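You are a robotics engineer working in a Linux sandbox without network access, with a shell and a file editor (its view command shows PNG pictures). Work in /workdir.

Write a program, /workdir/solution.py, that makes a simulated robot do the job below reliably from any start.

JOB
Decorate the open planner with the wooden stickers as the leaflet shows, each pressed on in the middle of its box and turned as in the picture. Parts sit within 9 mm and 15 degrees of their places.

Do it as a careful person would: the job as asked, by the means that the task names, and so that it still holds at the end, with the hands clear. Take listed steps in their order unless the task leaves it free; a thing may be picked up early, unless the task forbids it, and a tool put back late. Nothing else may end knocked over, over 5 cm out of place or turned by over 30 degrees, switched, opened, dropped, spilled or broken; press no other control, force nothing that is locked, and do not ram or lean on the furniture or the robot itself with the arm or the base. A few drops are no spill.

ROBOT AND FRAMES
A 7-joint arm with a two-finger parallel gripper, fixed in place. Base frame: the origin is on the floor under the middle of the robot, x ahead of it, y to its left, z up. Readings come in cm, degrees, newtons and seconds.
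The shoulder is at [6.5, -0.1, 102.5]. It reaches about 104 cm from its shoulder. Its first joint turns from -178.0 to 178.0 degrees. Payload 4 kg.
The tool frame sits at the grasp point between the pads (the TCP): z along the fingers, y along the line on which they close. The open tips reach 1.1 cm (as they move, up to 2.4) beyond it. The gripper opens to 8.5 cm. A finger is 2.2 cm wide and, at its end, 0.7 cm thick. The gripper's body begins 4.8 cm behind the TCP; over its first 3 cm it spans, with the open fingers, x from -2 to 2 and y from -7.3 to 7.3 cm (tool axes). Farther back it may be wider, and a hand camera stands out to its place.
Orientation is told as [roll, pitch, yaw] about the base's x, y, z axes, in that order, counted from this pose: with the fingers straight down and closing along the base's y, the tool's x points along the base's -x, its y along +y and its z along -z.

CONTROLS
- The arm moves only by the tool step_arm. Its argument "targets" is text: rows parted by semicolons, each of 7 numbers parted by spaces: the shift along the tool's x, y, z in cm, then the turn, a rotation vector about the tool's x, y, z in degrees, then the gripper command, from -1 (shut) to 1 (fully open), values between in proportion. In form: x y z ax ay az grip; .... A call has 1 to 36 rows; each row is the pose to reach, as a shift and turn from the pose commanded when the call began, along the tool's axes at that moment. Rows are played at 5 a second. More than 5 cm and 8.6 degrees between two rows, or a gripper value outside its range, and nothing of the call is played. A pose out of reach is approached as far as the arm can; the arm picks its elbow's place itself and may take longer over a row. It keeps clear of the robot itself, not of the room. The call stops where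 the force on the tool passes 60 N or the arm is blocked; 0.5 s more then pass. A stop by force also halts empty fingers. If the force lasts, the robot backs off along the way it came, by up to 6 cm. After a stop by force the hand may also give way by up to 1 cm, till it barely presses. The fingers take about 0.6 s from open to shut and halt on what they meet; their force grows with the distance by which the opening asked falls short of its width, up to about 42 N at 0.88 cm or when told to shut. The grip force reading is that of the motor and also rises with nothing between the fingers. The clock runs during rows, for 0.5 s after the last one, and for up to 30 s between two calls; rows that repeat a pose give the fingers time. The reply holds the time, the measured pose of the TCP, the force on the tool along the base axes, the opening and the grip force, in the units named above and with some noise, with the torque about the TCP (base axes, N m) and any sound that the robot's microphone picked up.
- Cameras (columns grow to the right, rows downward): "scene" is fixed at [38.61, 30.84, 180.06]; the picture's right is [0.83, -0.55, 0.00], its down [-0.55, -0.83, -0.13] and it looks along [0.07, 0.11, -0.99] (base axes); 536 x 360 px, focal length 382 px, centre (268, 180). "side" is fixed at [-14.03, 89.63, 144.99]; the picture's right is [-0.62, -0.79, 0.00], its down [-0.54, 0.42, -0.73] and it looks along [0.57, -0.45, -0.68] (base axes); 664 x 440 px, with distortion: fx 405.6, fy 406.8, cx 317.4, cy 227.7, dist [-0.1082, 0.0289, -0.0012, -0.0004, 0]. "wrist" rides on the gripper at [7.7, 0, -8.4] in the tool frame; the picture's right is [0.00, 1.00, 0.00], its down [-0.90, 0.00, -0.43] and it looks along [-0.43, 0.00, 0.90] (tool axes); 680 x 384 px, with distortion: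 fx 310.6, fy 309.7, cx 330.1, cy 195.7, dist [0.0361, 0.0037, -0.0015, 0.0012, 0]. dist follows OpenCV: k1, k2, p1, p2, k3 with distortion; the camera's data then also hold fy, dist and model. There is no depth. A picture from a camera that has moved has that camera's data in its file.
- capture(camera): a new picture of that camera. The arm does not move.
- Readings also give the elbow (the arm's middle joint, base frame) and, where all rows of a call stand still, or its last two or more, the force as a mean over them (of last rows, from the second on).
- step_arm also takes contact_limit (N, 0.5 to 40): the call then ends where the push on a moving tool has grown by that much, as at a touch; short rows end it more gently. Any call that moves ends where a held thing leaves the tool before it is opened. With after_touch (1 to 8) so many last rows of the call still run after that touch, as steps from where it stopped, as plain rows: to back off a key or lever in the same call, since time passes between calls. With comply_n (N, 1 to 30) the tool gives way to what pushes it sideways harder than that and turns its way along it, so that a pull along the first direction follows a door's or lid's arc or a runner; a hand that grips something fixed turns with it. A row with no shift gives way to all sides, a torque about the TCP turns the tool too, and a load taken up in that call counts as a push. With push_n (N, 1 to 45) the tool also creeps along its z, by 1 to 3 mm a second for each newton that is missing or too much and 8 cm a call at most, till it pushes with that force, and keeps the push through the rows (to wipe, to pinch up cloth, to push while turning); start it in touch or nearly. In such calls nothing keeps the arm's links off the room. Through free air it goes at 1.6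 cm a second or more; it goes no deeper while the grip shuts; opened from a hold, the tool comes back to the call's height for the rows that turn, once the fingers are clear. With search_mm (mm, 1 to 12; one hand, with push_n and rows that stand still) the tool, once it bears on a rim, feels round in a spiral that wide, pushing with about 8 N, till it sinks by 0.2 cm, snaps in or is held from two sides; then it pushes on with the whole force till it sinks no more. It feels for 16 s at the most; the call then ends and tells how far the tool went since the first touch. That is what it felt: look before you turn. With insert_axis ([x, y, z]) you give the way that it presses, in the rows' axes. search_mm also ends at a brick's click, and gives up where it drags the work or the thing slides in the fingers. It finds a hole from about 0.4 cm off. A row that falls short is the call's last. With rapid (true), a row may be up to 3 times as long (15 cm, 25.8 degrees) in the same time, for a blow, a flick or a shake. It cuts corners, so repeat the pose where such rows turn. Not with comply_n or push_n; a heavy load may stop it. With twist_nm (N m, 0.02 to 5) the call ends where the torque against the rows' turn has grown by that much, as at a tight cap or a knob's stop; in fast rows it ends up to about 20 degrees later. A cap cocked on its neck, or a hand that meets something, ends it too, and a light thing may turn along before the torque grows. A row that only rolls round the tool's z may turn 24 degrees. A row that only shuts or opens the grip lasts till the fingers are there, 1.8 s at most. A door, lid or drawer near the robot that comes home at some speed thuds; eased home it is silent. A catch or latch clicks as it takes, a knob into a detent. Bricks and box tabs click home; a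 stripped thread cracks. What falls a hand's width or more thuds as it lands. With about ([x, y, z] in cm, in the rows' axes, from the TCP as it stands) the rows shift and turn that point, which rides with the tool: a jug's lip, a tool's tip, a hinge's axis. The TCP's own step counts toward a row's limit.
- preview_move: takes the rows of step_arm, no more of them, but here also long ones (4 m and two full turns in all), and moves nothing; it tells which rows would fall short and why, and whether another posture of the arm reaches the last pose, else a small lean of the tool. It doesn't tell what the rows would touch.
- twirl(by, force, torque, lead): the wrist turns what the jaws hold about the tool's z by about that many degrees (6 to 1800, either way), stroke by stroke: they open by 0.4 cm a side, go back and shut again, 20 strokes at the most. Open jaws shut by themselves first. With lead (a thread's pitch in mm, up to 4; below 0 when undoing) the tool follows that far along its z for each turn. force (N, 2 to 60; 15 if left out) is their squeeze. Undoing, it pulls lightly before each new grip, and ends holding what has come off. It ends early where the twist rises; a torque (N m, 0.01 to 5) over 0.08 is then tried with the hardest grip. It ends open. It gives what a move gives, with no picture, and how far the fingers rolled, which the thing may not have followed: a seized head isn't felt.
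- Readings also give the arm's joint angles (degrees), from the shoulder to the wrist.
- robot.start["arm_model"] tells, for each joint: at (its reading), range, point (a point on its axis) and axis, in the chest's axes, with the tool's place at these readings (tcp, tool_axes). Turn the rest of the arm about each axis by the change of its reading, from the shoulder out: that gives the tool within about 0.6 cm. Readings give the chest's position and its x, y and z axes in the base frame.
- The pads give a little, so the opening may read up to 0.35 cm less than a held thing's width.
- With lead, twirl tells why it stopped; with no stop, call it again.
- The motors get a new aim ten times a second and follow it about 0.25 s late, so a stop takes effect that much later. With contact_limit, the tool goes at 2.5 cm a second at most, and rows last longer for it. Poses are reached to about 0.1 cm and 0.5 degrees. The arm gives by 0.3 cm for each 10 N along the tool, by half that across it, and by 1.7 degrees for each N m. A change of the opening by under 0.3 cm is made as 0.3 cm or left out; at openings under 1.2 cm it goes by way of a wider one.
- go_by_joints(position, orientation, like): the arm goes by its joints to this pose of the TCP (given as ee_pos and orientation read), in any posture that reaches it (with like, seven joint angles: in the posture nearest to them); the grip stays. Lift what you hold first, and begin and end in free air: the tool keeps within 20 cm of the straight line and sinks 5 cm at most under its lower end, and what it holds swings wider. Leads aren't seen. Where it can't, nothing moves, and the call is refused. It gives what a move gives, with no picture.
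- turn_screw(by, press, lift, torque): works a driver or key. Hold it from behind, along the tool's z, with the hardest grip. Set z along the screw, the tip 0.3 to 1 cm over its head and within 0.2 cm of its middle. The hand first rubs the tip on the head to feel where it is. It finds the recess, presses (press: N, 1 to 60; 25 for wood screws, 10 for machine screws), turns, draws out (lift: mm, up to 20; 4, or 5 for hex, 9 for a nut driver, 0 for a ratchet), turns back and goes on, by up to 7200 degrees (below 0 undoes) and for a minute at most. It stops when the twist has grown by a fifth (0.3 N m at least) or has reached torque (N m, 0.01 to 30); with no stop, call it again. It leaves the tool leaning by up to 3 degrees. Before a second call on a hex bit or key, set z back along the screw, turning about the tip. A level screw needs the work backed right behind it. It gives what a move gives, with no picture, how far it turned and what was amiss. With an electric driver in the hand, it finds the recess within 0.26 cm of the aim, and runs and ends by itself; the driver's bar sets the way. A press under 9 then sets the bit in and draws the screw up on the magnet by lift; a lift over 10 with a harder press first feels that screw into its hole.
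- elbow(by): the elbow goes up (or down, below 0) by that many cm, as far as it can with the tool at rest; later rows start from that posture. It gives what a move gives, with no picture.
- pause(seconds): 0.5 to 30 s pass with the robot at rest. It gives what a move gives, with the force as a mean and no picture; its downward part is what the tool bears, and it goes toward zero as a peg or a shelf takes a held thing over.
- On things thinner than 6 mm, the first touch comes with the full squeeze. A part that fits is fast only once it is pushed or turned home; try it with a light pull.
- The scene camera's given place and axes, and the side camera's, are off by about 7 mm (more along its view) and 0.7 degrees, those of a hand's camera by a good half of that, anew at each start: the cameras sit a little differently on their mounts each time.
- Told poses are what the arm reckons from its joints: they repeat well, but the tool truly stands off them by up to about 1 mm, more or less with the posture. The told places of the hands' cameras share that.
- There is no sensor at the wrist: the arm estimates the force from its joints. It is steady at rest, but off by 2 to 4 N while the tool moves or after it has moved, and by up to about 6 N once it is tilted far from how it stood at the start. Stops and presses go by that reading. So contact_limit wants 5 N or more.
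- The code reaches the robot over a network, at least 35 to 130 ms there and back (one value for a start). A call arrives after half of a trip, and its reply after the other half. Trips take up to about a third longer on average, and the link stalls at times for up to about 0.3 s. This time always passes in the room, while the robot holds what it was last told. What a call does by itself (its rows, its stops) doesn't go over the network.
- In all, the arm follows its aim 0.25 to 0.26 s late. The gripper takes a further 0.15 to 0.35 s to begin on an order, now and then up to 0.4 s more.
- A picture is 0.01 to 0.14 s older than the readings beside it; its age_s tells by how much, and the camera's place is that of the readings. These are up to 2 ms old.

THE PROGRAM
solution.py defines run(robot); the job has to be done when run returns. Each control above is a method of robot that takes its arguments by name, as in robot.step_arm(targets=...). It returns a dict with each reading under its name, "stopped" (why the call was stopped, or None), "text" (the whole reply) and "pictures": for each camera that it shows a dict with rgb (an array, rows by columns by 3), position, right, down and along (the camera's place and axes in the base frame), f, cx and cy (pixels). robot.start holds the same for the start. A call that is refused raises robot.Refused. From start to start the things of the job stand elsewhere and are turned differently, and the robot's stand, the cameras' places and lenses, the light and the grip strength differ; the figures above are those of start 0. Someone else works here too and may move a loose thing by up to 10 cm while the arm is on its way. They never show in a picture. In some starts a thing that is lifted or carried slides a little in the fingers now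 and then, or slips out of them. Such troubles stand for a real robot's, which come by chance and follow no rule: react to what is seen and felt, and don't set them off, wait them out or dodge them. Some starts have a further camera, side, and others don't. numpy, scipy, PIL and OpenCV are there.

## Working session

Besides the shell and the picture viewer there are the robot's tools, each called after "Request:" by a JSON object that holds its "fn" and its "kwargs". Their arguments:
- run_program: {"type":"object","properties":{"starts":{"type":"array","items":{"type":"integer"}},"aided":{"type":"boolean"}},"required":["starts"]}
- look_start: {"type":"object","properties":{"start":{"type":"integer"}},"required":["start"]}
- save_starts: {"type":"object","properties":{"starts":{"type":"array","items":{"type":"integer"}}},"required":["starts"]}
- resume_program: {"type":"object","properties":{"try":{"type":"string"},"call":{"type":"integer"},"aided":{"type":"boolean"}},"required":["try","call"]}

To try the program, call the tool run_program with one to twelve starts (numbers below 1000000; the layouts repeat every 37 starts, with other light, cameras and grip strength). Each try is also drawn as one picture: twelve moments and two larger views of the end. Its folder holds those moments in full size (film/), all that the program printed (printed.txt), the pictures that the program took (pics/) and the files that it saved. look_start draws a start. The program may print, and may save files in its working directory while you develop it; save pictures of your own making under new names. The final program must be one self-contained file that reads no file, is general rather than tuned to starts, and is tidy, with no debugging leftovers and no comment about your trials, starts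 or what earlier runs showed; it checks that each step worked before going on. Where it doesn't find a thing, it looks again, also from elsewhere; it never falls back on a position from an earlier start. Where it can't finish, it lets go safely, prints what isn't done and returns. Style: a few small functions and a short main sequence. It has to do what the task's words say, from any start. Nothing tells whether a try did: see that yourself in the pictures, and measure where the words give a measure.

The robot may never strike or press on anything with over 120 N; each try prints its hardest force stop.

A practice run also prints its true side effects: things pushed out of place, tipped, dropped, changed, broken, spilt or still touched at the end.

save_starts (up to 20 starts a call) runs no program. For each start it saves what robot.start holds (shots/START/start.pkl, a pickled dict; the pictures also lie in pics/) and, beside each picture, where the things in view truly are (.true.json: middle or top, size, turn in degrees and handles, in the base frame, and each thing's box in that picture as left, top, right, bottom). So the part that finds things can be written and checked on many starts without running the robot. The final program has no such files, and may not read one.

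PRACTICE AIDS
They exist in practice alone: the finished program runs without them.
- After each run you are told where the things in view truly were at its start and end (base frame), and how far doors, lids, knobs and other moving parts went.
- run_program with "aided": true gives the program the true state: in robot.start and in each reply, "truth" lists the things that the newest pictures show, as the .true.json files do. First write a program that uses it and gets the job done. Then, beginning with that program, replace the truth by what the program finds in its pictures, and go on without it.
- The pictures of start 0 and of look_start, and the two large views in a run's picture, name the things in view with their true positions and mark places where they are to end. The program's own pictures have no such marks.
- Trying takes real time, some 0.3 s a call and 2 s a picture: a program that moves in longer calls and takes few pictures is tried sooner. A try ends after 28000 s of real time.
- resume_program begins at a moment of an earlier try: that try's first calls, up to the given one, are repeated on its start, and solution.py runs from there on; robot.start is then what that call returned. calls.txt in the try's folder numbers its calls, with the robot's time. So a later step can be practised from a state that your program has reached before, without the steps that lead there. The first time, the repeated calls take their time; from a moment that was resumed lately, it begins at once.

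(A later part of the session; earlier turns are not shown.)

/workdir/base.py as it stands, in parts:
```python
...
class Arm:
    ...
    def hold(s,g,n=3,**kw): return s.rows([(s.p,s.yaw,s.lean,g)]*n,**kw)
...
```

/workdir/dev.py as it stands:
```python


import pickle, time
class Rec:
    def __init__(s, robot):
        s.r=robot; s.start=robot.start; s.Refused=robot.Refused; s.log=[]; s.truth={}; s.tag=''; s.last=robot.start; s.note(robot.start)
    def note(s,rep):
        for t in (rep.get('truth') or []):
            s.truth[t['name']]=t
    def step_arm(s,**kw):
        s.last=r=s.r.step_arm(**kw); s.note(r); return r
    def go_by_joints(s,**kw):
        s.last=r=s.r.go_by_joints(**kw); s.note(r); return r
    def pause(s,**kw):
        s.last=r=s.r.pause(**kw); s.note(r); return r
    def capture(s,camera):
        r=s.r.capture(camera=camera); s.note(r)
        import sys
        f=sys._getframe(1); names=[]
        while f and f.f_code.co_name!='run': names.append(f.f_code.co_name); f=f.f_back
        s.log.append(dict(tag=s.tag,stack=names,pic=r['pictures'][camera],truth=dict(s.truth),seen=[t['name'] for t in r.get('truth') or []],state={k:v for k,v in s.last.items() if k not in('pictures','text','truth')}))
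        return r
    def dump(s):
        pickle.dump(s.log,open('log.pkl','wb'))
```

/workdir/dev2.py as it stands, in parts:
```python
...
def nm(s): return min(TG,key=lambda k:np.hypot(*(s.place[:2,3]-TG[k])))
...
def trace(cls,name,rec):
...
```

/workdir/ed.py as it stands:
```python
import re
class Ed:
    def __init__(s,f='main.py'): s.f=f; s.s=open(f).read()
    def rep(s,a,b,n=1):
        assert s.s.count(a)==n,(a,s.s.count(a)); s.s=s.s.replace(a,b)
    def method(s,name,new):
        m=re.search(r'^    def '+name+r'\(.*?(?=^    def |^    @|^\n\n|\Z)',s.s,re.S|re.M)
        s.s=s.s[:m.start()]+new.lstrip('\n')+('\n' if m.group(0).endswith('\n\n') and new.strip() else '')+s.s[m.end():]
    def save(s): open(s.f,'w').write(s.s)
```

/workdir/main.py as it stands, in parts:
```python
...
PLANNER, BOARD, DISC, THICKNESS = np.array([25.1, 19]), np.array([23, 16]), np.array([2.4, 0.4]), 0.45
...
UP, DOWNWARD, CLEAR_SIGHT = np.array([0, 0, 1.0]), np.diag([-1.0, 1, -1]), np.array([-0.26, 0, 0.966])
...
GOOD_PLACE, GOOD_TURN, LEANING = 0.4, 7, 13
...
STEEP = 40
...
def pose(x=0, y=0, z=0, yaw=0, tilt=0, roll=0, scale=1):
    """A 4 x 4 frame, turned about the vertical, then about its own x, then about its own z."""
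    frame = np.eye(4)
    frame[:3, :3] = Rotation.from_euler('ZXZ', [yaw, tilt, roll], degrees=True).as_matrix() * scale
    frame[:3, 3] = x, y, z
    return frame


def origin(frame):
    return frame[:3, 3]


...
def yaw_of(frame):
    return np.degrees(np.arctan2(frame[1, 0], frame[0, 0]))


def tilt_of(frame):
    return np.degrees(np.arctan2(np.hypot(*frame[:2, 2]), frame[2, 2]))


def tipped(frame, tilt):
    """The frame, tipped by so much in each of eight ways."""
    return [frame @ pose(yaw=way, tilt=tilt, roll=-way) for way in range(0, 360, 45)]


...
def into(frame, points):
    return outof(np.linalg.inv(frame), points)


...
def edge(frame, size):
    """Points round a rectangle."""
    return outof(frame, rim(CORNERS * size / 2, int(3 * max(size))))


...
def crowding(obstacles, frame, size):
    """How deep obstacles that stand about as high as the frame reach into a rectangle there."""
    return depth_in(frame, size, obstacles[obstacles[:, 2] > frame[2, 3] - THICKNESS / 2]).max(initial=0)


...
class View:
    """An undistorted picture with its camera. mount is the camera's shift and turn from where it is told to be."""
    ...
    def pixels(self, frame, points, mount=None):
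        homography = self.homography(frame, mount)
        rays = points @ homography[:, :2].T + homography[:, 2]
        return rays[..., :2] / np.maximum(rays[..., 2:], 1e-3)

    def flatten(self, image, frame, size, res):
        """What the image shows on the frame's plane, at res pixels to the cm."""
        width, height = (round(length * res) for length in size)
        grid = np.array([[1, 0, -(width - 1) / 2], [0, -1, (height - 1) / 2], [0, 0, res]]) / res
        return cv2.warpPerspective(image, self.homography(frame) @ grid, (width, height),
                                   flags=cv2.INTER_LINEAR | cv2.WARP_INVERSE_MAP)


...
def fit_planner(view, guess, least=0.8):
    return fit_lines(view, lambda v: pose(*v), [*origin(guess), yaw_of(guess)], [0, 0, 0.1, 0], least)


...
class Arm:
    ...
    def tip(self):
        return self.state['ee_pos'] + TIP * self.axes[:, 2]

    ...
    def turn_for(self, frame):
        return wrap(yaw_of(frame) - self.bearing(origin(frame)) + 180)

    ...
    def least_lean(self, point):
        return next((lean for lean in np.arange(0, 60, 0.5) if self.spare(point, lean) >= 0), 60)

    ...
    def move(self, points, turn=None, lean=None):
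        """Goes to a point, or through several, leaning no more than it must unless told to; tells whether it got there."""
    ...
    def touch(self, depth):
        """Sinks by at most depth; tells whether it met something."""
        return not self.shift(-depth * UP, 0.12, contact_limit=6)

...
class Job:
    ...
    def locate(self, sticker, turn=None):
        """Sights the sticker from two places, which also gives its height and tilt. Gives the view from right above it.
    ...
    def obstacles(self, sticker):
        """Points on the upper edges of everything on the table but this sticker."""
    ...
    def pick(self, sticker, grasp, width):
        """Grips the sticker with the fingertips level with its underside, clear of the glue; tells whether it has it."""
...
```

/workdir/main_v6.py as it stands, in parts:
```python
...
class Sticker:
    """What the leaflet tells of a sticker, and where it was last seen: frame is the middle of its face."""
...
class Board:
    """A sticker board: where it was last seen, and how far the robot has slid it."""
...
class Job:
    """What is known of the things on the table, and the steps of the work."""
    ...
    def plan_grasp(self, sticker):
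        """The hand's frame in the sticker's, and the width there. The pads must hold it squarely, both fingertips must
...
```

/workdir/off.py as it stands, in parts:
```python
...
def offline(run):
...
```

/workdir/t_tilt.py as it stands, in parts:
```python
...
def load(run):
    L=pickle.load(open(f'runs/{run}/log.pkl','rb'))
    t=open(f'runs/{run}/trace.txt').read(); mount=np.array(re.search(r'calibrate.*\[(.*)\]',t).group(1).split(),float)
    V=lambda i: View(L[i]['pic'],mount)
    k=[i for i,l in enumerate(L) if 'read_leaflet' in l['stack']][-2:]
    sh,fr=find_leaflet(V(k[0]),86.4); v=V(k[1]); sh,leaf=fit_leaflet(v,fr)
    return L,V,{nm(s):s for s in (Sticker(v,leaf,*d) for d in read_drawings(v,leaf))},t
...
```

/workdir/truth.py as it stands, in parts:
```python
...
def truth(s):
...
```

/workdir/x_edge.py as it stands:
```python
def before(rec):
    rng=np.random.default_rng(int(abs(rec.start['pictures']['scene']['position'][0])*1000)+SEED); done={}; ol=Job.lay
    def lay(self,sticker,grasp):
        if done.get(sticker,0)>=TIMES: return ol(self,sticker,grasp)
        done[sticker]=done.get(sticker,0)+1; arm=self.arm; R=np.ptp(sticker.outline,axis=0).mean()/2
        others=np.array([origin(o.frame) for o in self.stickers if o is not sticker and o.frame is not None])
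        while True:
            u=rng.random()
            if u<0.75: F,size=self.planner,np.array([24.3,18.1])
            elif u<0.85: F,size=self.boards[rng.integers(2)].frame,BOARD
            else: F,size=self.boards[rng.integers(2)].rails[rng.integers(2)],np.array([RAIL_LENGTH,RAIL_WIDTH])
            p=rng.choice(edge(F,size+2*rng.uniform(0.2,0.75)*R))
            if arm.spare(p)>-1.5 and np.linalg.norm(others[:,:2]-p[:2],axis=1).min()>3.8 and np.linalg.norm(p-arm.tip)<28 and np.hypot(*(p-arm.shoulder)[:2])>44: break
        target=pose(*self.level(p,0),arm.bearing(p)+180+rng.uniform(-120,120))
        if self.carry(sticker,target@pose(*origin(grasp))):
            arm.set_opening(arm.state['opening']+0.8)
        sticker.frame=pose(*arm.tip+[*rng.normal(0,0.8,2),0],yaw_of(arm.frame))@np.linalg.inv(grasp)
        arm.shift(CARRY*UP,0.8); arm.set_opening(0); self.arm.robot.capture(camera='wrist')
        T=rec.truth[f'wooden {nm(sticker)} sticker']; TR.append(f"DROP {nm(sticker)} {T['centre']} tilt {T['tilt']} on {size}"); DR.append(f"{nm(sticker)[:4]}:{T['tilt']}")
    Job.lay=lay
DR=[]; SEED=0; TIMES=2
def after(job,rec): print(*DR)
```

```bash
cd /workdir; grep -v -E "see_board|touch|follow_planner|push|plan_grasp" runs/045_start5/trace.txt | cut -c1-190 | awk '/-> None/{n++; if(n>3) next} !/-> None/{n=0} {print}' | head -150
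```

```text
14 #2 seek_planner () -> view o8.52
46 #7 calibrate () -> None o8.52<39.4 40.8 75.20 40>[ 0.19 -0.17  0.07 -0.11 -0.11 -0.29]
70 #13 read_leaflet () -> None o8.52
126 #19 survey () -> None o8.52
164 #21 locate (robin None) -> view o8.52 bel <9.8 59.5 76.25 -42> true [9.9, 59.4, 76.0] -42.0 0
183 #22 pick (robin <0.2 -0.1 0.00 -120> 2.88) -> True o2.88 bel <9.8 59.5 76.25 -42> true [9.8, 59.5, 76.5] -41.0 0
DROP robin [35.1, 50.2, 75.0] tilt 23 on [24.3 18.1]
203 #25 locate (robin None) -> view o0.0 bel <35.1 50.3 75.27 -82>t23 true [35.1, 50.2, 75.0] -82.0 23
203 #25 plan_sweep (robin) -> (<36.8 48.0 75.35 -150> [-1.5, 2.6, 0.0]) o0.0
223 #25 sweep (robin) -> None o0.0 bel <34.3 51.6 75.27 -82>t23 true [34.6, 50.9, 74.3] -79.0 3
231 #27 locate (robin None) -> view o0.0 bel <34.6 51.0 74.57 -80> true [34.6, 50.9, 74.3] -79.0 3
249 #28 pick (robin <-0.4 -0.4 0.00 -160> 2.63) -> True o2.64 bel <34.6 51.0 74.57 -80> true [34.4, 51.0, 74.8] -72.0 3
DROP robin [41.3, 54.9, 75.0] tilt 28 on [24.3 18.1]
265 #31 locate (robin None) -> view o0.0 bel <41.2 55.1 75.26 -51>t29 true [41.3, 54.9, 75.0] -51.0 28
265 #31 plan_sweep (robin) -> (<43.2 53.2 75.35 -135> [-2.1, 2.1, 0.0]) o0.0
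285 #31 sweep (robin) -> None o0.0 bel <40.2 56.2 75.26 -51>t29 true [40.6, 55.7, 74.3] -37.0 4
293 #33 locate (robin None) -> view o0.0 bel <40.6 55.9 74.55 -38> true [40.6, 55.7, 74.3] -37.0 4
293 #33 plan_sweep (robin) -> (<43.1 57.7 74.25 -150> [-2.6, -1.5, 0.0]) o0.0
310 #33 sweep (robin) -> None o0.0 bel <39.3 55.1 74.55 -38> true [39.0, 54.3, 74.3] -40.0 3
319 #35 locate (robin None) -> view o0.0 bel <39.0 54.4 74.55 -41> true [39.0, 54.3, 74.3] -40.0 3
319 #35 plan_sweep (robin) -> (<36.6 52.7 74.25 45> [2.1, 2.1, 0.0]) o0.0
335 #35 sweep (robin) -> None o0.0 bel <40.0 55.5 74.55 -41> true [40.7, 56.4, 74.3] -40.0 3
344 #37 locate (robin None) -> view o0.0 bel <40.7 56.5 74.55 -41> true [40.7, 56.4, 74.3] -40.0 3
364 #38 pick (robin <0.1 0.0 0.00 175> 2.82) -> True o2.85 bel <40.7 56.5 74.55 -41> true [40.8, 56.4, 74.8] -42.0 3
376 #39 lay (robin <0.1 0.0 0.00 175>) -> None o3.93 bel <41.3 44.5 75.30 40> true [41.3, 44.4, 75.4] 39.0 0
385 #41 locate (robin None) -> view o3.93 bel <41.3 44.5 75.67 38> true [41.3, 44.4, 75.4] 39.0 0
408 #41 press (robin) -> True o0.0 bel <41.3 44.5 75.67 38> true [41.3, 44.4, 75.4] 39.0 0
410 #42 stays (robin) -> True o0.0 bel <41.3 44.5 75.65 38> true [41.3, 44.4, 75.4] 39.0 0
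420 #44 locate (amber None) -> view o0.0 bel <65.1 16.3 76.32 -34> true [65.0, 16.2, 76.0] -35.0 0
438 #45 pick (amber <-0.1 0.1 0.00 -125> 2.95) -> True o2.97 bel <65.1 16.3 76.32 -34> true [64.9, 16.3, 76.5] -34.0 0
DROP amber flower [66.5, 16.9, 75.6] tilt 29 on [22.  1.]
453 #48 locate (amber None) -> view o0.0 bel <66.6 17.0 75.86 -55>t25 true [66.5, 16.9, 75.6] -55.0 29
453 #48 plan_sweep (amber) -> (<64.9 15.3 75.95 135> [2.1, 2.1, 0.0]) o0.0
470 #48 sweep (amber) -> None o0.0 bel <67.6 18.1 75.86 -55>t25 true [67.2, 17.5, 76.7] -39.0 113
472 #49 locate (amber None) -> None o0.0 bel <67.6 18.1 75.86 -55>t25 true [62.9, 13.0, 80.7] -41.0 114
478 #50 locate (amber 45) -> None o0.0 bel <67.6 18.1 75.86 -55>t25 true [61.0, 21.9, 80.7] 66.0 96
646 #81 locate (holly None) -> view o8.52 bel <21.0 59.2 76.30 -39> true [21.0, 59.0, 76.0] -39.0 0
664 #82 pick (holly <-0.3 0.2 0.00 -125> 2.47) -> True o2.52 bel <21.0 59.2 76.30 -39> true [20.9, 59.1, 76.5] -39.0 0
DROP holly [26.0, 43.6, 74.2] tilt 180 on [24.3 18.1]
675 #84 locate (holly None) -> None o0.0 bel <27.0 42.1 75.75 -81> true [26.0, 43.6, 74.2] 173.0 180
681 #85 locate (holly 45) -> None o0.0 bel <27.0 42.1 75.75 -81> true [26.0, 43.6, 74.2] 173.0 180
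688 #86 locate (holly 135) -> None o0.0 bel <27.0 42.1 75.75 -81> true [26.0, 43.6, 74.2] 173.0 180
844 #116 locate (fir t None) -> view o8.49 bel <19.9 48.3 76.27 -45> true [19.9, 48.2, 76.0] -45.0 0
861 #117 pick (fir t <0.3 -0.1 0.00 -110> 2.32) -> True o2.31 bel <19.9 48.3 76.27 -45> true [19.9, 48.2, 76.5] -45.0 0
DROP fir tree [28.8, 44.5, 75.0] tilt 29 on [24.3 18.1]
877 #120 locate (fir t None) -> view o0.0 bel <28.7 44.7 75.26 36>t31 true [28.8, 44.5, 75.0] 37.0 29
877 #120 plan_sweep (fir t) -> (<30.5 43.0 75.35 -135> [-2.1, 2.1, 0.0]) o0.0
897 #120 sweep (fir t) -> None o0.0 bel <27.7 45.8 75.26 36>t31 true [28.2, 45.1, 74.3] 33.0 3
904 #122 locate (fir t None) -> view o0.0 bel <28.2 45.3 74.48 33> true [28.2, 45.1, 74.3] 33.0 3
904 #122 plan_sweep (fir t) -> (<30.1 46.8 74.18 -150> [-2.6, -1.5, 0.0]) o0.0
920 #122 sweep (fir t) -> None o0.0 bel <26.9 44.5 74.48 33> true [26.3, 43.4, 74.3] 59.0 3
929 #124 locate (fir t None) -> view o0.0 bel <26.2 43.5 74.54 58> true [26.3, 43.4, 74.3] 59.0 3
929 #124 plan_sweep (fir t) -> (<24.3 42.2 74.24 45> [2.1, 2.1, 0.0]) o0.0
944 #124 sweep (fir t) -> None o0.0 bel <27.3 44.6 74.54 58> true [28.5, 45.4, 74.3] 39.0 3
953 #126 locate (fir t None) -> view o0.0 bel <28.5 45.5 74.60 37> true [28.5, 45.4, 74.3] 39.0 3
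953 #126 plan_sweep (fir t) -> (<26.5 44.0 74.30 45> [2.1, 2.1, 0.0]) o0.0
969 #126 sweep (fir t) -> None o0.0 bel <29.6 46.6 74.60 37> true [30.7, 47.1, 74.3] 23.0 3
979 #128 locate (fir t None) -> view o0.0 bel <30.7 47.3 74.53 21> true [30.7, 47.1, 74.3] 23.0 3
979 #128 plan_sweep (fir t) -> (<28.3 45.5 74.23 45> [2.1, 2.1, 0.0]) o0.0
995 #128 sweep (fir t) -> None o0.0 bel <31.7 48.3 74.53 21> true [32.6, 48.7, 74.3] 17.0 4
1006 #130 locate (fir t None) -> view o0.0 bel <32.6 48.9 74.57 16> true [32.6, 48.7, 74.3] 17.0 4
1006 #130 plan_sweep (fir t) -> (<30.2 47.0 74.27 45> [2.1, 2.1, 0.0]) o0.0
1022 #130 sweep (fir t) -> None o0.0 bel <33.7 49.9 74.57 16> true [34.7, 50.5, 74.3] 17.0 4
1031 #132 locate (fir t None) -> view o0.0 bel <34.7 50.6 74.62 16> true [34.7, 50.5, 74.3] 17.0 4
1045 #134 locate (orang None) -> view o0.0 bel <16.2 65.3 76.27 -54> true [16.2, 65.2, 76.0] -54.0 0
1062 #135 pick (orang <0.0 0.0 0.00 -90> 2.45) -> True o2.49 bel <16.2 65.3 76.27 -54> true [16.1, 65.2, 76.6] -54.0 0
DROP orange flower [11.6, 49.8, 74.2] tilt 0 on [23 16]
1077 #138 locate (orang None) -> view o0.0 bel <11.5 49.8 74.31 -76> true [11.6, 49.8, 74.2] -76.0 0
1093 #139 pick (orang <0.1 -0.5 0.00 -75> 2.64) -> True o2.64 bel <11.5 49.8 74.31 -76> true [11.6, 49.8, 74.7] -76.0 0
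DROP orange flower [27.8, 44.2, 74.8] tilt 30 on [24.3 18.1]
1110 #142 locate (orang None) -> view o0.0 bel <27.7 44.3 75.04 52>t30 true [27.8, 44.2, 74.8] 51.0 30
1110 #142 plan_sweep (orang) -> (<28.9 42.3 75.35 -150> [-1.5, 2.6, 0.0]) o0.0
1130 #142 sweep (orang) -> None o0.0 bel <26.9 45.6 75.04 52>t30 true [27.6, 44.3, 74.3] 50.0 5
1138 #144 locate (orang None) -> view o0.0 bel <27.6 44.4 74.55 49> true [27.6, 44.3, 74.3] 50.0 5
1138 #144 plan_sweep (orang) -> (<25.4 42.7 74.25 45> [2.1, 2.1, 0.0]) o0.0
1154 #144 sweep (orang) -> None o0.0 bel <28.6 45.5 74.55 49> true [29.4, 46.2, 74.3] 41.0 4
1163 #146 locate (orang None) -> view o0.0 bel <29.4 46.4 74.54 40> true [29.4, 46.2, 74.3] 41.0 4
1182 #147 pick (orang <0.0 0.3 0.00 90> 2.45) -> True o2.49 bel <29.4 46.4 74.54 40> true [29.4, 46.2, 74.8] 39.0 4
1195 #148 lay (orang <0.0 0.3 0.00 90>) -> None o3.45 bel <39.9 33.9 75.30 40> true [39.9, 33.8, 75.4] 40.0 0
1203 #150 locate (orang None) -> view o3.45 bel <39.9 33.9 75.67 40> true [39.9, 33.8, 75.4] 40.0 0
1226 #150 press (orang) -> True o0.0 bel <39.9 33.9 75.67 40> true [39.9, 33.8, 75.4] 40.0 0
1228 #151 stays (orang) -> True o0.0 bel <39.9 33.9 75.65 40> true [39.9, 33.8, 75.4] 40.0 0
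1239 #153 locate (mint  None) -> view o0.0 bel <14.6 54.2 76.29 -58> true [14.6, 54.1, 76.0] -58.0 0
1256 #154 pick (mint  <0.0 0.0 0.00 -85> 2.61) -> True o2.64 bel <14.6 54.2 76.29 -58> true [14.5, 54.1, 76.5] -57.0 0
DROP mint flower [15.8, 55.8, 75.0] tilt 0 on [22.  1.]
1273 #157 locate (mint  None) -> view o0.0 bel <15.8 55.8 75.36 88> true [15.8, 55.8, 75.0] 87.0 0
1292 #158 pick (mint  <0.1 0.1 0.00 135> 2.51) -> True o2.55 bel <15.8 55.8 75.36 88> true [15.8, 55.8, 75.5] 88.0 0
DROP mint flower [38.9, 52.8, 75.0] tilt 35 on [24.3 18.1]
1311 #161 locate (mint  None) -> view o0.0 bel <38.9 53.0 75.24 160>t25 true [38.9, 52.8, 75.0] 164.0 35
1311 #161 plan_sweep (mint ) -> (<40.6 51.2 75.35 -135> [-2.1, 2.1, 0.0]) o0.0
1330 #161 sweep (mint ) -> None o0.0 bel <37.8 54.0 75.24 160>t25 true [38.3, 53.4, 74.3] 158.0 4
1338 #163 locate (mint  None) -> view o0.0 bel <38.3 53.5 74.59 157> true [38.3, 53.4, 74.3] 158.0 4
1355 #164 pick (mint  <0.5 -0.2 0.00 155> 2.41) -> True o2.43 bel <38.3 53.5 74.59 157> true [38.3, 53.4, 74.9] 158.0 4
1370 #165 lay (mint  <0.5 -0.2 0.00 155>) -> None o3.45 bel <36.6 37.8 75.31 40> true [36.6, 37.7, 75.4] 40.0 0
1378 #167 locate (mint  None) -> view o3.45 bel <36.6 37.8 75.67 40> true [36.6, 37.7, 75.4] 40.0 0
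1401 #167 press (mint ) -> True o0.0 bel <36.6 37.8 75.67 40> true [36.6, 37.7, 75.4] 40.0 0
1403 #168 stays (mint ) -> True o0.0 bel <36.6 37.8 75.65 40> true [36.6, 37.7, 75.4] 40.0 0
1414 #170 locate (lilac None) -> view o0.0 bel <64.6 5.1 76.29 -40> true [64.6, 5.1, 76.0] -40.0 0
1432 #171 pick (lilac <-0.0 0.0 0.00 -120> 2.49) -> True o2.52 bel <64.6 5.1 76.29 -40> true [64.5, 5.1, 76.5] -40.0 0
DROP lilac flower [65.6, 13.9, 75.6] tilt 32 on [22.  1.]
1448 #174 locate (lilac None) -> view o0.0 bel <65.6 13.9 75.75 -177>t34 true [65.6, 13.9, 75.6] -175.0 32
1448 #174 plan_sweep (lilac) -> (<67.2 15.5 75.95 -45> [-2.1, -2.1, 0.0]) o0.0
1466 #174 sweep (lilac) -> None o0.0 bel <64.5 12.8 75.75 -177>t34 true [64.3, 12.5, 76.7] 153.0 76
1468 #175 locate (lilac None) -> None o0.0 bel <64.5 12.8 75.75 -177>t34 true [59.2, 7.6, 80.7] 103.0 108
1474 #176 locate (lilac 45) -> None o0.0 bel <64.5 12.8 75.75 -177>t34 true [59.2, 16.2, 80.8] -128.0 95
1627 #206 locate (llama None) -> view o8.52 bel <25.9 54.0 76.26 -52> true [26.0, 53.9, 76.0] -52.0 0
1643 #207 pick (llama <0.1 0.0 0.00 -75> 2.27) -> True o2.28 bel <25.9 54.0 76.26 -52> true [25.8, 53.9, 76.5] -52.0 0
DROP llama [28.2, 44.7, 74.8] tilt 24 on [24.3 18.1]
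1659 #210 locate (llama None) -> view o0.0 bel <28.1 44.8 74.97 -34>t17 true [28.2, 44.7, 74.8] -32.0 24
1659 #210 plan_sweep (llama) -> (<29.8 43.1 75.35 -135> [-2.1, 2.1, 0.0]) o0.0
1676 #210 sweep (llama) -> None o0.0 bel <27.0 45.9 74.97 -34>t17 true [28.1, 44.7, 74.3] -38.0 5
1685 #212 locate (llama None) -> view o0.0 bel <28.1 44.8 74.53 -40> true [28.1, 44.7, 74.3] -38.0 5
1704 #213 pick (llama <-0.5 0.0 0.00 170> 3.27) -> True o3.27 bel <28.1 44.8 74.53 -40> true [28.1, 44.7, 74.8] -39.0 5
DROP llama [10.9, 58.1, 76.0] tilt 0 on [22.  1.]
1722 #216 locate (llama None) -> view o0.0 bel <10.8 58.2 76.27 11> true [10.9, 58.1, 76.0] 11.0 0
1738 #217 pick (llama <0.0 -0.0 0.00 -150> 3.63) -> True o3.72 bel <10.8 58.2 76.27 11> true [10.8, 58.1, 76.4] 11.0 0
1753 #218 lay (llama <0.0 -0.0 0.00 -150>) -> None o4.77 bel <36.1 30.7 75.21 40> true [36.1, 30.6, 75.4] 42.0 0
1762 #220 locate (llama None) -> view o4.77 bel <36.1 30.7 75.69 42> true [36.1, 30.6, 75.4] 42.0 0
1785 #220 press (llama) -> True o0.0 bel <36.1 30.7 75.69 42> true [36.1, 30.6, 75.4] 42.0 0
1788 #221 stays (llama) -> True o0.0 bel <36.1 30.7 75.65 42> true [36.1, 30.6, 75.4] 42.0 0
1798 #223 locate (star None) -> view o0.0 bel <59.7 21.8 76.19 -49> true [59.7, 21.8, 76.0] -49.0 0
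1815 #224 pick (star <-0.1 0.0 0.00 -110> 2.72) -> True o2.67 bel <59.7 21.8 76.19 -49> true [59.7, 21.8, 76.4] -52.0 0
DROP star [51.3, 37.9, 74.9] tilt 33 on [24.3 18.1]
1832 #227 locate (star None) -> view o0.0 bel <51.4 37.9 75.09 -24>t35 true [51.3, 37.9, 74.9] -24.0 33
1832 #227 plan_sweep (star) -> (<49.8 39.5 75.35 45> [2.1, -2.1, 0.0]) o0.0
1851 #227 sweep (star) -> None o0.0 bel <52.4 36.9 75.09 -24>t35 true [51.7, 37.5, 74.3] -32.0 4
1860 #229 locate (star None) -> view o0.0 bel <51.7 37.6 74.50 -32> true [51.7, 37.5, 74.3] -32.0 4
1860 #229 plan_sweep (star) -> (<54.0 39.3 74.20 -135> [-2.1, -2.1, 0.0]) o0.0
1876 #229 sweep (star) -> None o0.0 bel <50.6 36.5 74.50 -32> true [50.0, 35.5, 74.3] -26.0 4
1885 #231 locate (star None) -> view o0.0 bel <50.0 35.6 74.45 -26> true [50.0, 35.5, 74.3] -26.0 4
1904 #232 pick (star <0.2 -0.3 0.00 150> 2.74) -> True o2.79 bel <50.0 35.6 74.45 -26> true [50.0, 35.5, 74.8] -26.0 4
DROP star [47.1, 15.7, 74.2] tilt 0 on [23 16]
1923 #235 locate (star None) -> view o0.0 bel <47.1 15.9 74.47 122> true [47.1, 15.7, 74.2] 122.0 0
1940 #236 pick (star <0.0 0.3 0.00 70> 2.72) -> True o2.67 bel <47.1 15.9 74.47 122> true [47.0, 15.9, 74.7] 120.0 0
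1955 #237 lay (star <0.0 0.3 0.00 70>) -> None o3.69 bel <42.6 50.8 75.33 40> true [42.6, 50.8, 75.4] 40.0 0
1963 #239 locate (star None) -> view o3.69 bel <42.6 50.9 75.61 40> true [42.6, 50.8, 75.4] 40.0 0
1986 #239 press (star) -> True o0.0 bel <42.6 50.9 75.61 40> true [42.6, 50.8, 75.4] 40.0 0
1988 #240 stays (star) -> True o0.0 bel <42.6 50.9 75.65 40> true [42.6, 50.8, 75.4] 40.0 0
1998 #242 locate (leaf None) -> view o0.0 bel <53.8 15.7 76.23 -37> true [53.8, 15.6, 76.0] -37.0 0
2019 #243 pick (leaf <-0.0 -0.0 0.00 -70> 2.05) -> True o1.92 bel <53.8 15.7 76.23 -37> true [53.8, 15.8, 76.5] -46.0 0
DROP leaf [64.2, -0.5, 74.7] tilt 38 on [23 16]
2036 #246 locate (leaf None) -> view o0.0 bel <64.1 -0.5 74.90 -150>t39 true [64.2, -0.5, 74.7] -149.0 38
2036 #246 plan_sweep (leaf) -> (<64.1 1.3 74.95 -0> [-0.0, -3.0, 0.0]) o0.0
2054 #246 sweep (leaf) -> None o0.0 bel <64.1 -2.0 74.90 -150>t39 true [64.1, -1.0, 74.2] -144.0 0
2063 #248 locate (leaf None) -> view o0.0 bel <64.1 -0.9 74.46 -144> true [64.1, -1.0, 74.2] -144.0 0
2082 #249 pick (leaf <0.3 0.4 0.00 -135> 3.39) -> True o3.45 bel <64.1 -0.9 74.46 -144> true [64.1, -1.0, 74.6] -144.0 0
DROP leaf [64.7, 20.8, 75.0] tilt 180 on [22.  1.]
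2094 #251 locate (leaf None) -> None o0.0 bel <62.7 18.7 76.42 -4> true [64.7, 20.8, 75.0] -111.0 180
2097 #252 locate (leaf 45) -> None o0.0 bel <62.7 18.7 76.42 -4> true [64.7, 20.8, 75.0] -111.0 180
2104 #253 locate (leaf 135) -> None o0.0 bel <62.7 18.7 76.42 -4> true [64.7, 20.8, 75.0] -111.0 180
```

```bash
cd /workdir && cat > t_edge.py <<'EOF'
from off import *
import re
L=pickle.load(open('runs/045_start5/log.pkl','rb'))
mount=np.array([0.19,-0.17,0.07,-0.11,-0.11,-0.29])
v=View(L[1]['pic'],mount); sh,P=fit_planner(v,pose(39.4,40.8,75.2,40)); print(sh,P[:3,3])
res=40; im=v.flatten(v.rgb,P,(28,22),res)[...,::-1].clip(0,255).astype(np.uint8).copy()
g=im.astype(float); w=g[...,2]-g[...,1]
for y in (-6,0,6):
    r=w[int((11-y)*res)-8:int((11-y)*res)+8].mean(0); d=np.gradient(cv2.GaussianBlur(r[None],(0,0),2)[0]); print('x',(d[:130].argmax()+.5)/res-14,(len(d)-130+d[-130:].argmin()+.5)/res-14)
for x in (-9,-4,4,9):
    r=w[:,int((14+x)*res)-8:int((14+x)*res)+8].mean(1); d=np.gradient(cv2.GaussianBlur(r[None],(0,0),2)[0]); print('y',11-(d[:110].argmax()+.5)/res,11-(len(d)-110+d[-110:].argmin()+.5)/res)
def crop(i,c):
    v=View(L[i]['pic'],mount); p=v.pixels(pose(*c),np.zeros(2)).astype(int); a=np.pad(v.rgb[...,::-1].clip(0,255).astype(np.uint8),((70,70),(70,70),(0,0)))
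    return cv2.resize(a[p[1]:p[1]+140,p[0]:p[0]+140],(280,280),interpolation=cv2.INTER_CUBIC)
row=np.hstack([crop(47,[66.5,16.9,75.6]),crop(85,[26,43.6,74.2]),crop(121,[28.2,45.1,74.3]),crop(252,[64.7,20.8,75])])
cv2.imwrite('v_a.png',np.vstack([im,row]))
EOF
python t_edge.py
```

```text
1.0 [39.36836607 40.8432893  75.19506252]
x -11.8375 11.837499999999999
x -11.8375 11.837499999999999
x -11.8625 11.8625
y 8.8875 -8.9375
y 8.8875 -8.9375
y 8.9125 -8.9875
y 8.9125 -8.912500000000001
```

View /workdir/v_a.png

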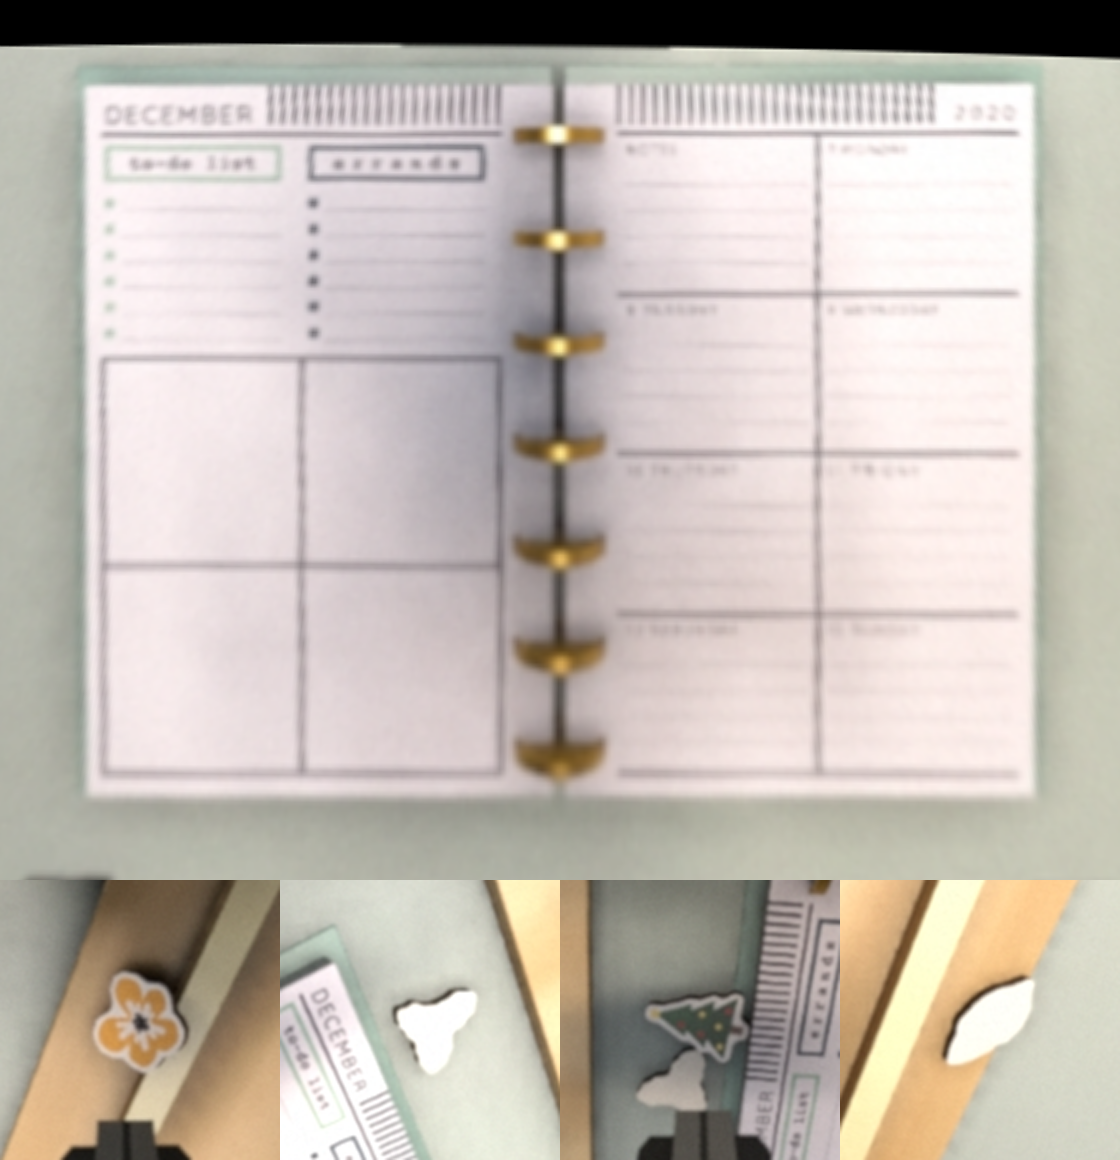

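```bash
cd /workdir && python - <<'EOF'
from ed import Ed
e=Ed()
e.rep('''PLANNER, BOARD, DISC, THICKNESS = np.array([25.1, 19]), np.array([23, 16]), np.array([2.4, 0.4]), 0.45
RAIL_LENGTH, RAIL_WIDTH, RAIL_HEIGHT, RAIL_OFFSET = 22, 1.0, 1.0, 4.2
''','''PLANNER, PAGES, BOARD, DISC = np.array([[25.1, 19], [23.7, 17.8], [23, 16], [2.4, 0.4]])
THICKNESS, RAIL_LENGTH, RAIL_WIDTH, RAIL_HEIGHT, RAIL_OFFSET = 0.45, 22, 1.0, 1.0, 4.2
''')
e.rep('''def outof(frame, points):''','''def levelled(frame):
    return pose(*origin(frame), yaw_of(frame))


def outof(frame, points):''')
e.rep("points = [edge(self.planner, PLANNER)] +","points = [edge(self.planner, PAGES)] +")
e.rep("tipped(pose(*origin(frames[1]), yaw_of(frames[1])), STEEP)","tipped(levelled(frames[1]), STEEP)")
e.rep("else pose(*origin(frame), yaw_of(frame))\n","else levelled(frame)\n")
e.method('grasps','''
    def grasps(self):
        """Frames of the hand in the sticker's levelled one, each with the width there and a cost that is low for a square,
        level and central hold."""
        outline = into(levelled(self.frame), outof(self.frame, self.outline))
        for angle in range(0, 360, 5):
            x, y, z = into(pose(yaw=angle), outline).T
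            sides = y < y.min() + 0.07, y > y.max() - 0.07
            (near, far), heights, width = [x[side] for side in sides], [z[side].mean() for side in sides], np.ptp(y)
            held = np.clip(near.mean(), far.min(), far.max())
            held = np.clip(held, near.min(), near.max()), held
            cost = 3 * max(near.min() - far.max(), far.min() - near.max(), -0.4) / width + 0.2 * width + 2 * np.ptp(heights)
            for leeway, dearer in ((0.6, 0), (1.05, 1.5)):
                for middle in np.clip(np.array([0, -1, 1]) * (leeway - 0.1), max(held) - leeway, min(held) + leeway):
                    yield pose(yaw=angle) @ pose(middle, (y.min() + y.max()) / 2, min(heights)), width, cost + dearer + abs(middle) / 2
''')
e.rep('''        choices, obstacles = [], self.obstacles(sticker)
        rails =''','''        choices, obstacles, here = [], self.obstacles(sticker), levelled(sticker.frame)
        rails =''')
e.rep("for frame in (sticker.frame, self.planner @ sticker.place @ pose(z=THICKNESS)):","for frame in (here, self.planner @ sticker.place @ pose(z=THICKNESS)):")
e.rep("pad = outof(sticker.frame @ grasp,","pad = outof(here @ grasp,")
e.rep("if crowding(obstacles, sticker.frame @ grasp, footprint","if crowding(obstacles, here @ grasp, footprint")
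e.rep("arm, hand = self.arm, sticker.frame @ grasp","arm, hand = self.arm, levelled(sticker.frame) @ grasp")
e.rep('''        if not (arm.move(floor + 0.8 * UP, arm.turn_for(hand)) and arm.touch(1.8) and -0.55 < arm.tip[2] - floor[2] < 0.32):
            return False
''','''        if arm.move(floor + 0.8 * UP, arm.turn_for(hand)):
            arm.touch(0.9 if tilt_of(sticker.frame) else 1.8)
        if not -0.55 < arm.tip[2] - floor[2] < 0.32:
            return False
''')
e.rep("clearance = 0.55 + 2 * np.sin(np.radians(arm.least_lean(origin(hand))))","clearance = 0.55 + 2 * np.sin(np.radians(arm.least_lean(origin(hand)) + tilt_of(sticker.frame)))")
e.rep("(sticker.frame if astray else","(levelled(sticker.frame) if astray else")
e.rep("elif tilt_of(sticker.frame) > LEANING or misses == 2 or","elif misses == 2 or")
e.save()
EOF
grep -n "def plan_grasp" -A45 main.py; sed -n '/def in_place/,/^$/p' main.py
```

```text
738:    def plan_grasp(self, sticker):
739-        """The hand's frame in the sticker's, and the width there. The pads must hold it squarely, both fingertips must
740-        rest on what it lies on, and there must be room for the fingers and the wrist's turn, here and in its box."""
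741-        choices, obstacles, here = [], self.obstacles(sticker), levelled(sticker.frame)
742-        rails = [rail for board in self.boards for rail in board.rails
743-                 if np.all(abs(into(rail, origin(sticker.frame)) - THICKNESS * UP) < [RAIL_LENGTH / 2, 1.5, 0.4])]
744-        for grasp, width, cost in sticker.grasps():
745-            for frame in (here, self.planner @ sticker.place @ pose(z=THICKNESS)):
746-                turn = abs(self.arm.turn_for(frame @ grasp))
747-                cost += 4 * crowding(obstacles, frame @ grasp, footprint(width + 1.2)) + turn / 1000 + max(0, turn - 140) / 10
748-            for rail in rails:
749-                for side in (-1, 1):
750-                    pad = outof(here @ grasp, [[end * FINGER_WIDTH / 2, side * (width + 1.2) / 2] for end in (-1, 1)])
751-                    across = into(pose(*origin(sticker.frame), yaw_of(rail)), pad)[:, 1]
752-                    cost += 5 * max(0, 0.6 - np.ptp(np.clip(across, -RAIL_WIDTH / 2, RAIL_WIDTH / 2)))
753-            if crowding(obstacles, here @ grasp, footprint(width + 1.2)) < MARGIN / 2:
754-                choices.append((-cost, grasp, width))
755-        return best(choices)[1:] if choices else None
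756-
757-    def pick(self, sticker, grasp, width):
758-        """Grips the sticker with the fingertips level with its underside, clear of the glue; tells whether it has it."""
759-        arm, hand = self.arm, levelled(sticker.frame) @ grasp
760-        floor = origin(hand) - THICKNESS * UP
761-        arm.set_opening(width + 1.2)
762-        if not arm.move(self.level(floor, CARRY + 0.5), arm.turn_for(hand)) or sticker.refine(arm.look(), sticker.frame)[0] < FAIR_MATCH:
763-            return False
764-        if arm.move(floor + 0.8 * UP, arm.turn_for(hand)):
765-            arm.touch(0.9 if tilt_of(sticker.frame) else 1.8)
766-        if not -0.55 < arm.tip[2] - floor[2] < 0.32:
767-            return False
768-        arm.set_opening(0)
769-        if abs(arm.state['opening'] - width) > 0.7:
770-            arm.set_opening(width + 1.2)
771-            return False
772-        arm.shift(0.6 * UP, 0.3)
773-        return arm.holding
774-
775-    def carry(self, sticker, hand):
776-        """Takes the held sticker to above this frame of the hand: low, and over flat ground as far as can be, so that a
777-        slip does no harm. Tells whether it is still held."""
778-        arm, obstacles = self.arm, self.obstacles(sticker)
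779-        ends, table, page = np.array([arm.tip, origin(hand)])[:, :2], self.level(arm.tip, TABLE)[2], self.planner[2, 3]
780-        grid = ends.mean(0) + np.array(list(product(np.arange(-45, 45, 1.2), repeat=2)))
781-        too_far = np.linalg.norm(grid - arm.shoulder[:2], axis=1) > np.linalg.norm(ends - arm.shoulder[:2], axis=1).max() + 1.5
782-        off_area = (Delaunay(obstacles[:, :2]).find_simplex(grid) < 0) & (np.linalg.norm(grid - self.planner[:2, 3], axis=1) > 13)
783-        path = cheapest_path(grid, 1 + 4 * (highest(obstacles, grid, 1.8, table) - table) + 20 * (too_far | off_area), *ends, 1.8)
    def in_place(self, sticker, leniency=1):
        error = np.linalg.inv(self.planner @ sticker.place) @ sticker.frame
        return np.hypot(*error[:2, 3]) < GOOD_PLACE * leniency and abs(yaw_of(error)) < GOOD_TURN * leniency
```

```bash
cd /workdir && python - <<'EOF'
from ed import Ed
e=Ed()
e.rep("0.9 if tilt_of(sticker.frame) else 1.8","0.9 if tilt_of(sticker.frame) > LEANING else 1.8")
e.save()
EOF
cat > t_same.py <<'EOF'
from off import *
import main_v6 as old
job,r,V,S=offline('043_start2022'); diff=0; n=0; t0=time.time()
for lay in range(0,37,3):
    T={}
    for f in glob.glob(f'shots/{lay}/pics/*.true.json'):
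        for t in json.load(open(f))['things']: T[t['name']]=t
    P=T['open planner']; job.planner=pose(*P['centre'],P['yaw']); job.boards=[]
    for k,s in S.items(): t=T[f'wooden {k} sticker']; s.frame=pose(*t['centre'][:2],76.25,t['yaw']); s.pressed=False
    for a,b,c in (('robin','fir tree','holly'),('leaf','lilac flower','star')):
        A,B,C=[origin(S[k].frame) for k in (a,b,c)]; yaw=np.degrees(np.arctan2(*(B-A)[1::-1])); m=(A+B)/2
        job.boards.append(Board(pose(*m[:2],74.8,yaw)@pose(0,4.2)))
    for s in job.stickers:
        g=job.plan_grasp(s); keep=Sticker.grasps; Sticker.grasps=old.Sticker.grasps; h=old.Job.plan_grasp(job,s); Sticker.grasps=keep; n+=1
        if not np.allclose(g[0],h[0],atol=1e-6): diff+=1; print(lay,nm(s),g[0][:2,3].round(2),round(yaw_of(g[0])),h[0][:2,3].round(2),round(yaw_of(h[0])),flush=True)
        s.pressed=True
print(n,diff,(time.time()-t0)/n)
EOF
timeout 570 python t_same.py
```

```text
143 0 0.25410873739869444
```

```bash
cd /workdir && python - <<'EOF'
s=open('x_edge.py').read()
s=s.replace("    Job.lay=lay\n","""    Job.lay=lay; osk=Job.seek; gone=set()
    def seek(self,sticker):
        T=rec.truth.get(f'wooden {nm(sticker)} sticker')
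        if sticker in gone or (T and T['tilt']>150): gone.add(sticker); return None
        r=osk(self,sticker)
        if r is None: gone.add(sticker)
        return r
    Job.seek=seek
""").replace("np.array([24.3,18.1])","PAGES").replace("rng.uniform(0.2,0.75)","rng.uniform(0.1,0.7)").replace("u<0.75","u<0.6").replace("u<0.85","u<0.7")
open('x_edge.py','w').write(s)
EOF
cat main.py dev.py dev2.py x_edge.py > solution.py; python -c "import solution"
cat > tr.sh <<'EOF'
grep -v -E "see_board|touch|follow_planner|push|plan_grasp|press|stays" runs/$1/trace.txt | awk '/^DROP/{t=$0; sub(/.*tilt /,"",t); on=(t+0>10)} on{print} /pick.*-> True/{if(on&&seen++>=0) c++} /locate.* 0$/{on=0}' | cut -c1-165 | awk '/-> None o.* bel/&&/locate/{n++; if(n>5) next} !/locate.*-> None/{n=0} {print}'
EOF
```

```text
(no output)
```

Request:
{"fn": "run_program", "kwargs": {"starts": [26], "aided": true}}

```text
start 26: the program crashed; ended at 82 s after 44 calls; force stops 0; side effects: none; picture: runs/046_start26/film.png
truly, at the start (base frame, cm): open planner middle [38.5, 39.6, 75.2], turned 167.0 degrees; wooden robin sticker middle [2.9, 59.1, 76.0], turned -34.0 degrees; wooden mint flower sticker middle [8.6, 54.1, 76.0], turned -50.0 degrees; wooden fir tree sticker middle [14.5, 49.3, 76.0], turned -37.0 degrees; wooden orange flower sticker middle [8.6, 65.4, 76.0], turned -46.0 degrees; wooden holly sticker middle [14.0, 60.2, 76.0], turned -31.0 degrees; wooden llama sticker middle [19.9, 55.5, 76.0], turned -44.0 degrees; wooden leaf sticker middle [45.8, 16.0, 76.0], turned -36.0 degrees; wooden wrap presents sticker middle [51.2, 10.9, 76.0], turned -52.0 degrees; wooden lilac flower sticker middle [56.7, 5.7, 76.0], turned -39.0 degrees; wooden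 star sticker middle [51.6, 22.2, 76.0], turned -48.0 degrees; wooden amber flower sticker middle [56.9, 17.0, 76.0], turned -33.0 degrees; short sticker board middle [54.1, 13.9, 74.9], turned -43.0 degrees; sticker leaflet middle [58.0, 58.6, 87.3], turned -46.0 degrees
truly, at the end (base frame, cm): open planner middle [38.5, 39.6, 75.2], turned 167.0 degrees; wooden robin sticker middle [2.9, 59.1, 76.0], turned -34.0 degrees; wooden mint flower sticker middle [8.6, 54.1, 76.0], turned -50.0 degrees; wooden fir tree sticker middle [14.5, 49.3, 76.0], turned -37.0 degrees; wooden orange flower sticker middle [8.6, 65.4, 76.0], turned -46.0 degrees; wooden holly sticker middle [14.0, 60.2, 76.0], turned -31.0 degrees; wooden llama sticker middle [19.9, 55.5, 76.0], turned -44.0 degrees; wooden leaf sticker middle [45.8, 16.0, 76.0], turned -36.0 degrees; wooden wrap presents sticker middle [51.2, 10.9, 76.0], turned -52.0 degrees; wooden lilac flower sticker middle [56.7, 5.7, 76.0], turned -39.0 degrees; wooden star sticker middle [51.6, 22.2, 76.0], turned -48.0 degrees; wooden amber flower sticker middle [56.9, 17.0, 76.0], turned -33.0 degrees; short sticker board middle [54.1, 13.9, 74.9], turned -43.0 degrees
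ambe 23.4/160 lila 33.7/154 mint 37.0/143 llam 31.2/149 oran 41.0/147 holl 31.5/162 star 27.0/145 robi 37.4/159 wrap 39.2/141 fir  21.7/156 leaf 35.2/157  {'pick': [], 'lay': [], 'stays': [], 'inspect': []}
81.4 0 slips {'pick': 0, 'press': 0, 'sweep': 0, 'see_b': 0, 'seek_': 1, 'slide': 0, 'play': 0, 'move': 0} 0 0
Traceback (most recent call last):
  File "solution.py", line 1080, in run
    real_run(rec); after(JOB[0],rec)
    ~~~~~~~~^^^^^
  File "solution.py", line 969, in run
    job.survey()
    ~~~~~~~~~~^^
  File "solution.py", line 1024, in g
    r=f(self,*a,**k); st=rec.last
  File "solution.py", line 681, in survey
    for view, middle in self.scan([]):
                        ~~~~~~~~~^^^^
  File "solution.py", line 676, in scan
    board = self.see_board(point)
  File "solution.py", line 1024, in g
    r=f(self,*a,**k); st=rec.last
  File "solution.py", line 661, in see_board
    score, frame = find_board(self.arm.look_at(origin(guess), 40, lean=10), guess, 16, range(-180, 0, 3))
                   ~~~~~~~~~~^^^^^^^^^^^^^^^^^^^^^^^^^^^^^^^^^^^^^^^^^^^^^^^^^^^^^^^^^^^^^^^^^^^^^^^^^^^^
  File "solution.py", line 309, in find_board
    image = np.pad(np.ones(BOARD[::-1] * res), 2 * res)
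                   ~~~~~~~^^^^^^^^^^^^^^^^^^^
TypeError: 'numpy.float64' object cannot be interpreted as an integer
```

```bash
cd /workdir && python - <<'EOF'
from ed import Ed
e=Ed()
e.rep("np.array([[25.1, 19], [23.7, 17.8], [23, 16], [2.4, 0.4]])","map(np.array, ([25.1, 19], [23.7, 17.8], [23, 16], [2.4, 0.4]))")
e.save()
EOF
cat main.py dev.py dev2.py x_edge.py > solution.py; python -c "import solution; print(solution.BOARD)"
```

```text
[23 16]
```

Request:
{"fn": "run_program", "kwargs": {"starts": [26], "aided": true}}

```text
start 26: the program ran to its end; ended at 1819 s after 969 calls; force stops 0; side effects: none; picture: runs/047_start26/film.png
truly, at the start (base frame, cm): open planner middle [38.5, 39.6, 75.2], turned 167.0 degrees; wooden robin sticker middle [2.9, 59.1, 76.0], turned -34.0 degrees; wooden mint flower sticker middle [8.6, 54.1, 76.0], turned -50.0 degrees; wooden fir tree sticker middle [14.5, 49.3, 76.0], turned -37.0 degrees; wooden orange flower sticker middle [8.6, 65.4, 76.0], turned -46.0 degrees; wooden holly sticker middle [14.0, 60.2, 76.0], turned -31.0 degrees; wooden llama sticker middle [19.9, 55.5, 76.0], turned -44.0 degrees; wooden leaf sticker middle [45.8, 16.0, 76.0], turned -36.0 degrees; wooden wrap presents sticker middle [51.2, 10.9, 76.0], turned -52.0 degrees; wooden lilac flower sticker middle [56.7, 5.7, 76.0], turned -39.0 degrees; wooden star sticker middle [51.6, 22.2, 76.0], turned -48.0 degrees; wooden amber flower sticker middle [56.9, 17.0, 76.0], turned -33.0 degrees; short sticker board middle [54.1, 13.9, 74.9], turned -43.0 degrees; sticker leaflet middle [58.0, 58.6, 87.3], turned -46.0 degrees
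truly, at the end (base frame, cm): open planner middle [38.5, 39.7, 75.2], turned 166.0 degrees; wooden robin sticker middle [34.5, 39.1, 75.4], turned 165.0 degrees; wooden mint flower sticker middle [42.6, 39.2, 75.4], turned 166.0 degrees; wooden fir tree sticker middle [36.2, 46.8, 75.4], turned 166.0 degrees; wooden orange flower sticker middle [26.5, 50.1, 74.2], turned -141.0 degrees; wooden holly sticker middle [23.0, 46.2, 74.2], turned -153.0 degrees; wooden llama sticker middle [48.6, 43.0, 75.4], turned 166.0 degrees; wooden leaf sticker middle [61.1, 1.8, 74.2], turned 19.0 degrees; wooden wrap presents sticker middle [30.4, 44.3, 75.4], turned 169.0 degrees; wooden lilac flower sticker middle [47.2, 38.1, 75.4], turned 167.0 degrees; wooden star sticker middle [47.5, 26.1, 74.2], turned 27.0 degrees; wooden amber flower sticker middle [41.2, 34.5, 75.4], turned 167.0 degrees; sticker leaflet middle [58.0, 58.6, 87.3], turned -46.0 degrees; short sticker board middle [54.3, 13.9, 74.9], turned -44.0 degrees; long sticker board middle [11.4, 57.8, 74.9], turned -41.0 degrees
Not done: the sticker for the box at (4, 5) cm on the planner is not pressed on in its place.
Not done: the sticker for the box at (-4, -6) cm on the planner is not pressed on in its place.
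Not done: the sticker for the box at (9, 6) cm on the planner is not pressed on in its place.
Not done: the sticker for the box at (9, -7) cm on the planner is not pressed on in its place.
robi:4 robi:31 ambe:39 ambe:0 fir :34 fir :0 holl:33 holl:90 oran:0 oran:180 mint:0 mint:0 lila:22 lila:0 llam:24 llam:5 star:33 star:180 wrap:18 wrap:30 leaf:0 leaf:180
ambe 0.0/1 lila 0.1/1 mint 0.1/0 llam 0.1/0 oran 18.2/53 holl 14.9/41 star 21.7/-139 robi 0.1/-1 wrap 0.1/3 fir  0.1/0 leaf 55.1/-147  {'pick': [0.39, 0.81, 0.87], 'lay': [0.34, 0.36, 0.69], 'stays': [0.95, 0.96, 0.97], 'inspect': [0.93, 0.93, 0.93]}
1818.6 1 slips {'pick': 32, 'press': 7, 'sweep': 0, 'see_b': 11, 'seek_': 4, 'slide': 0, 'play': 1, 'move': 1} 0 0
```

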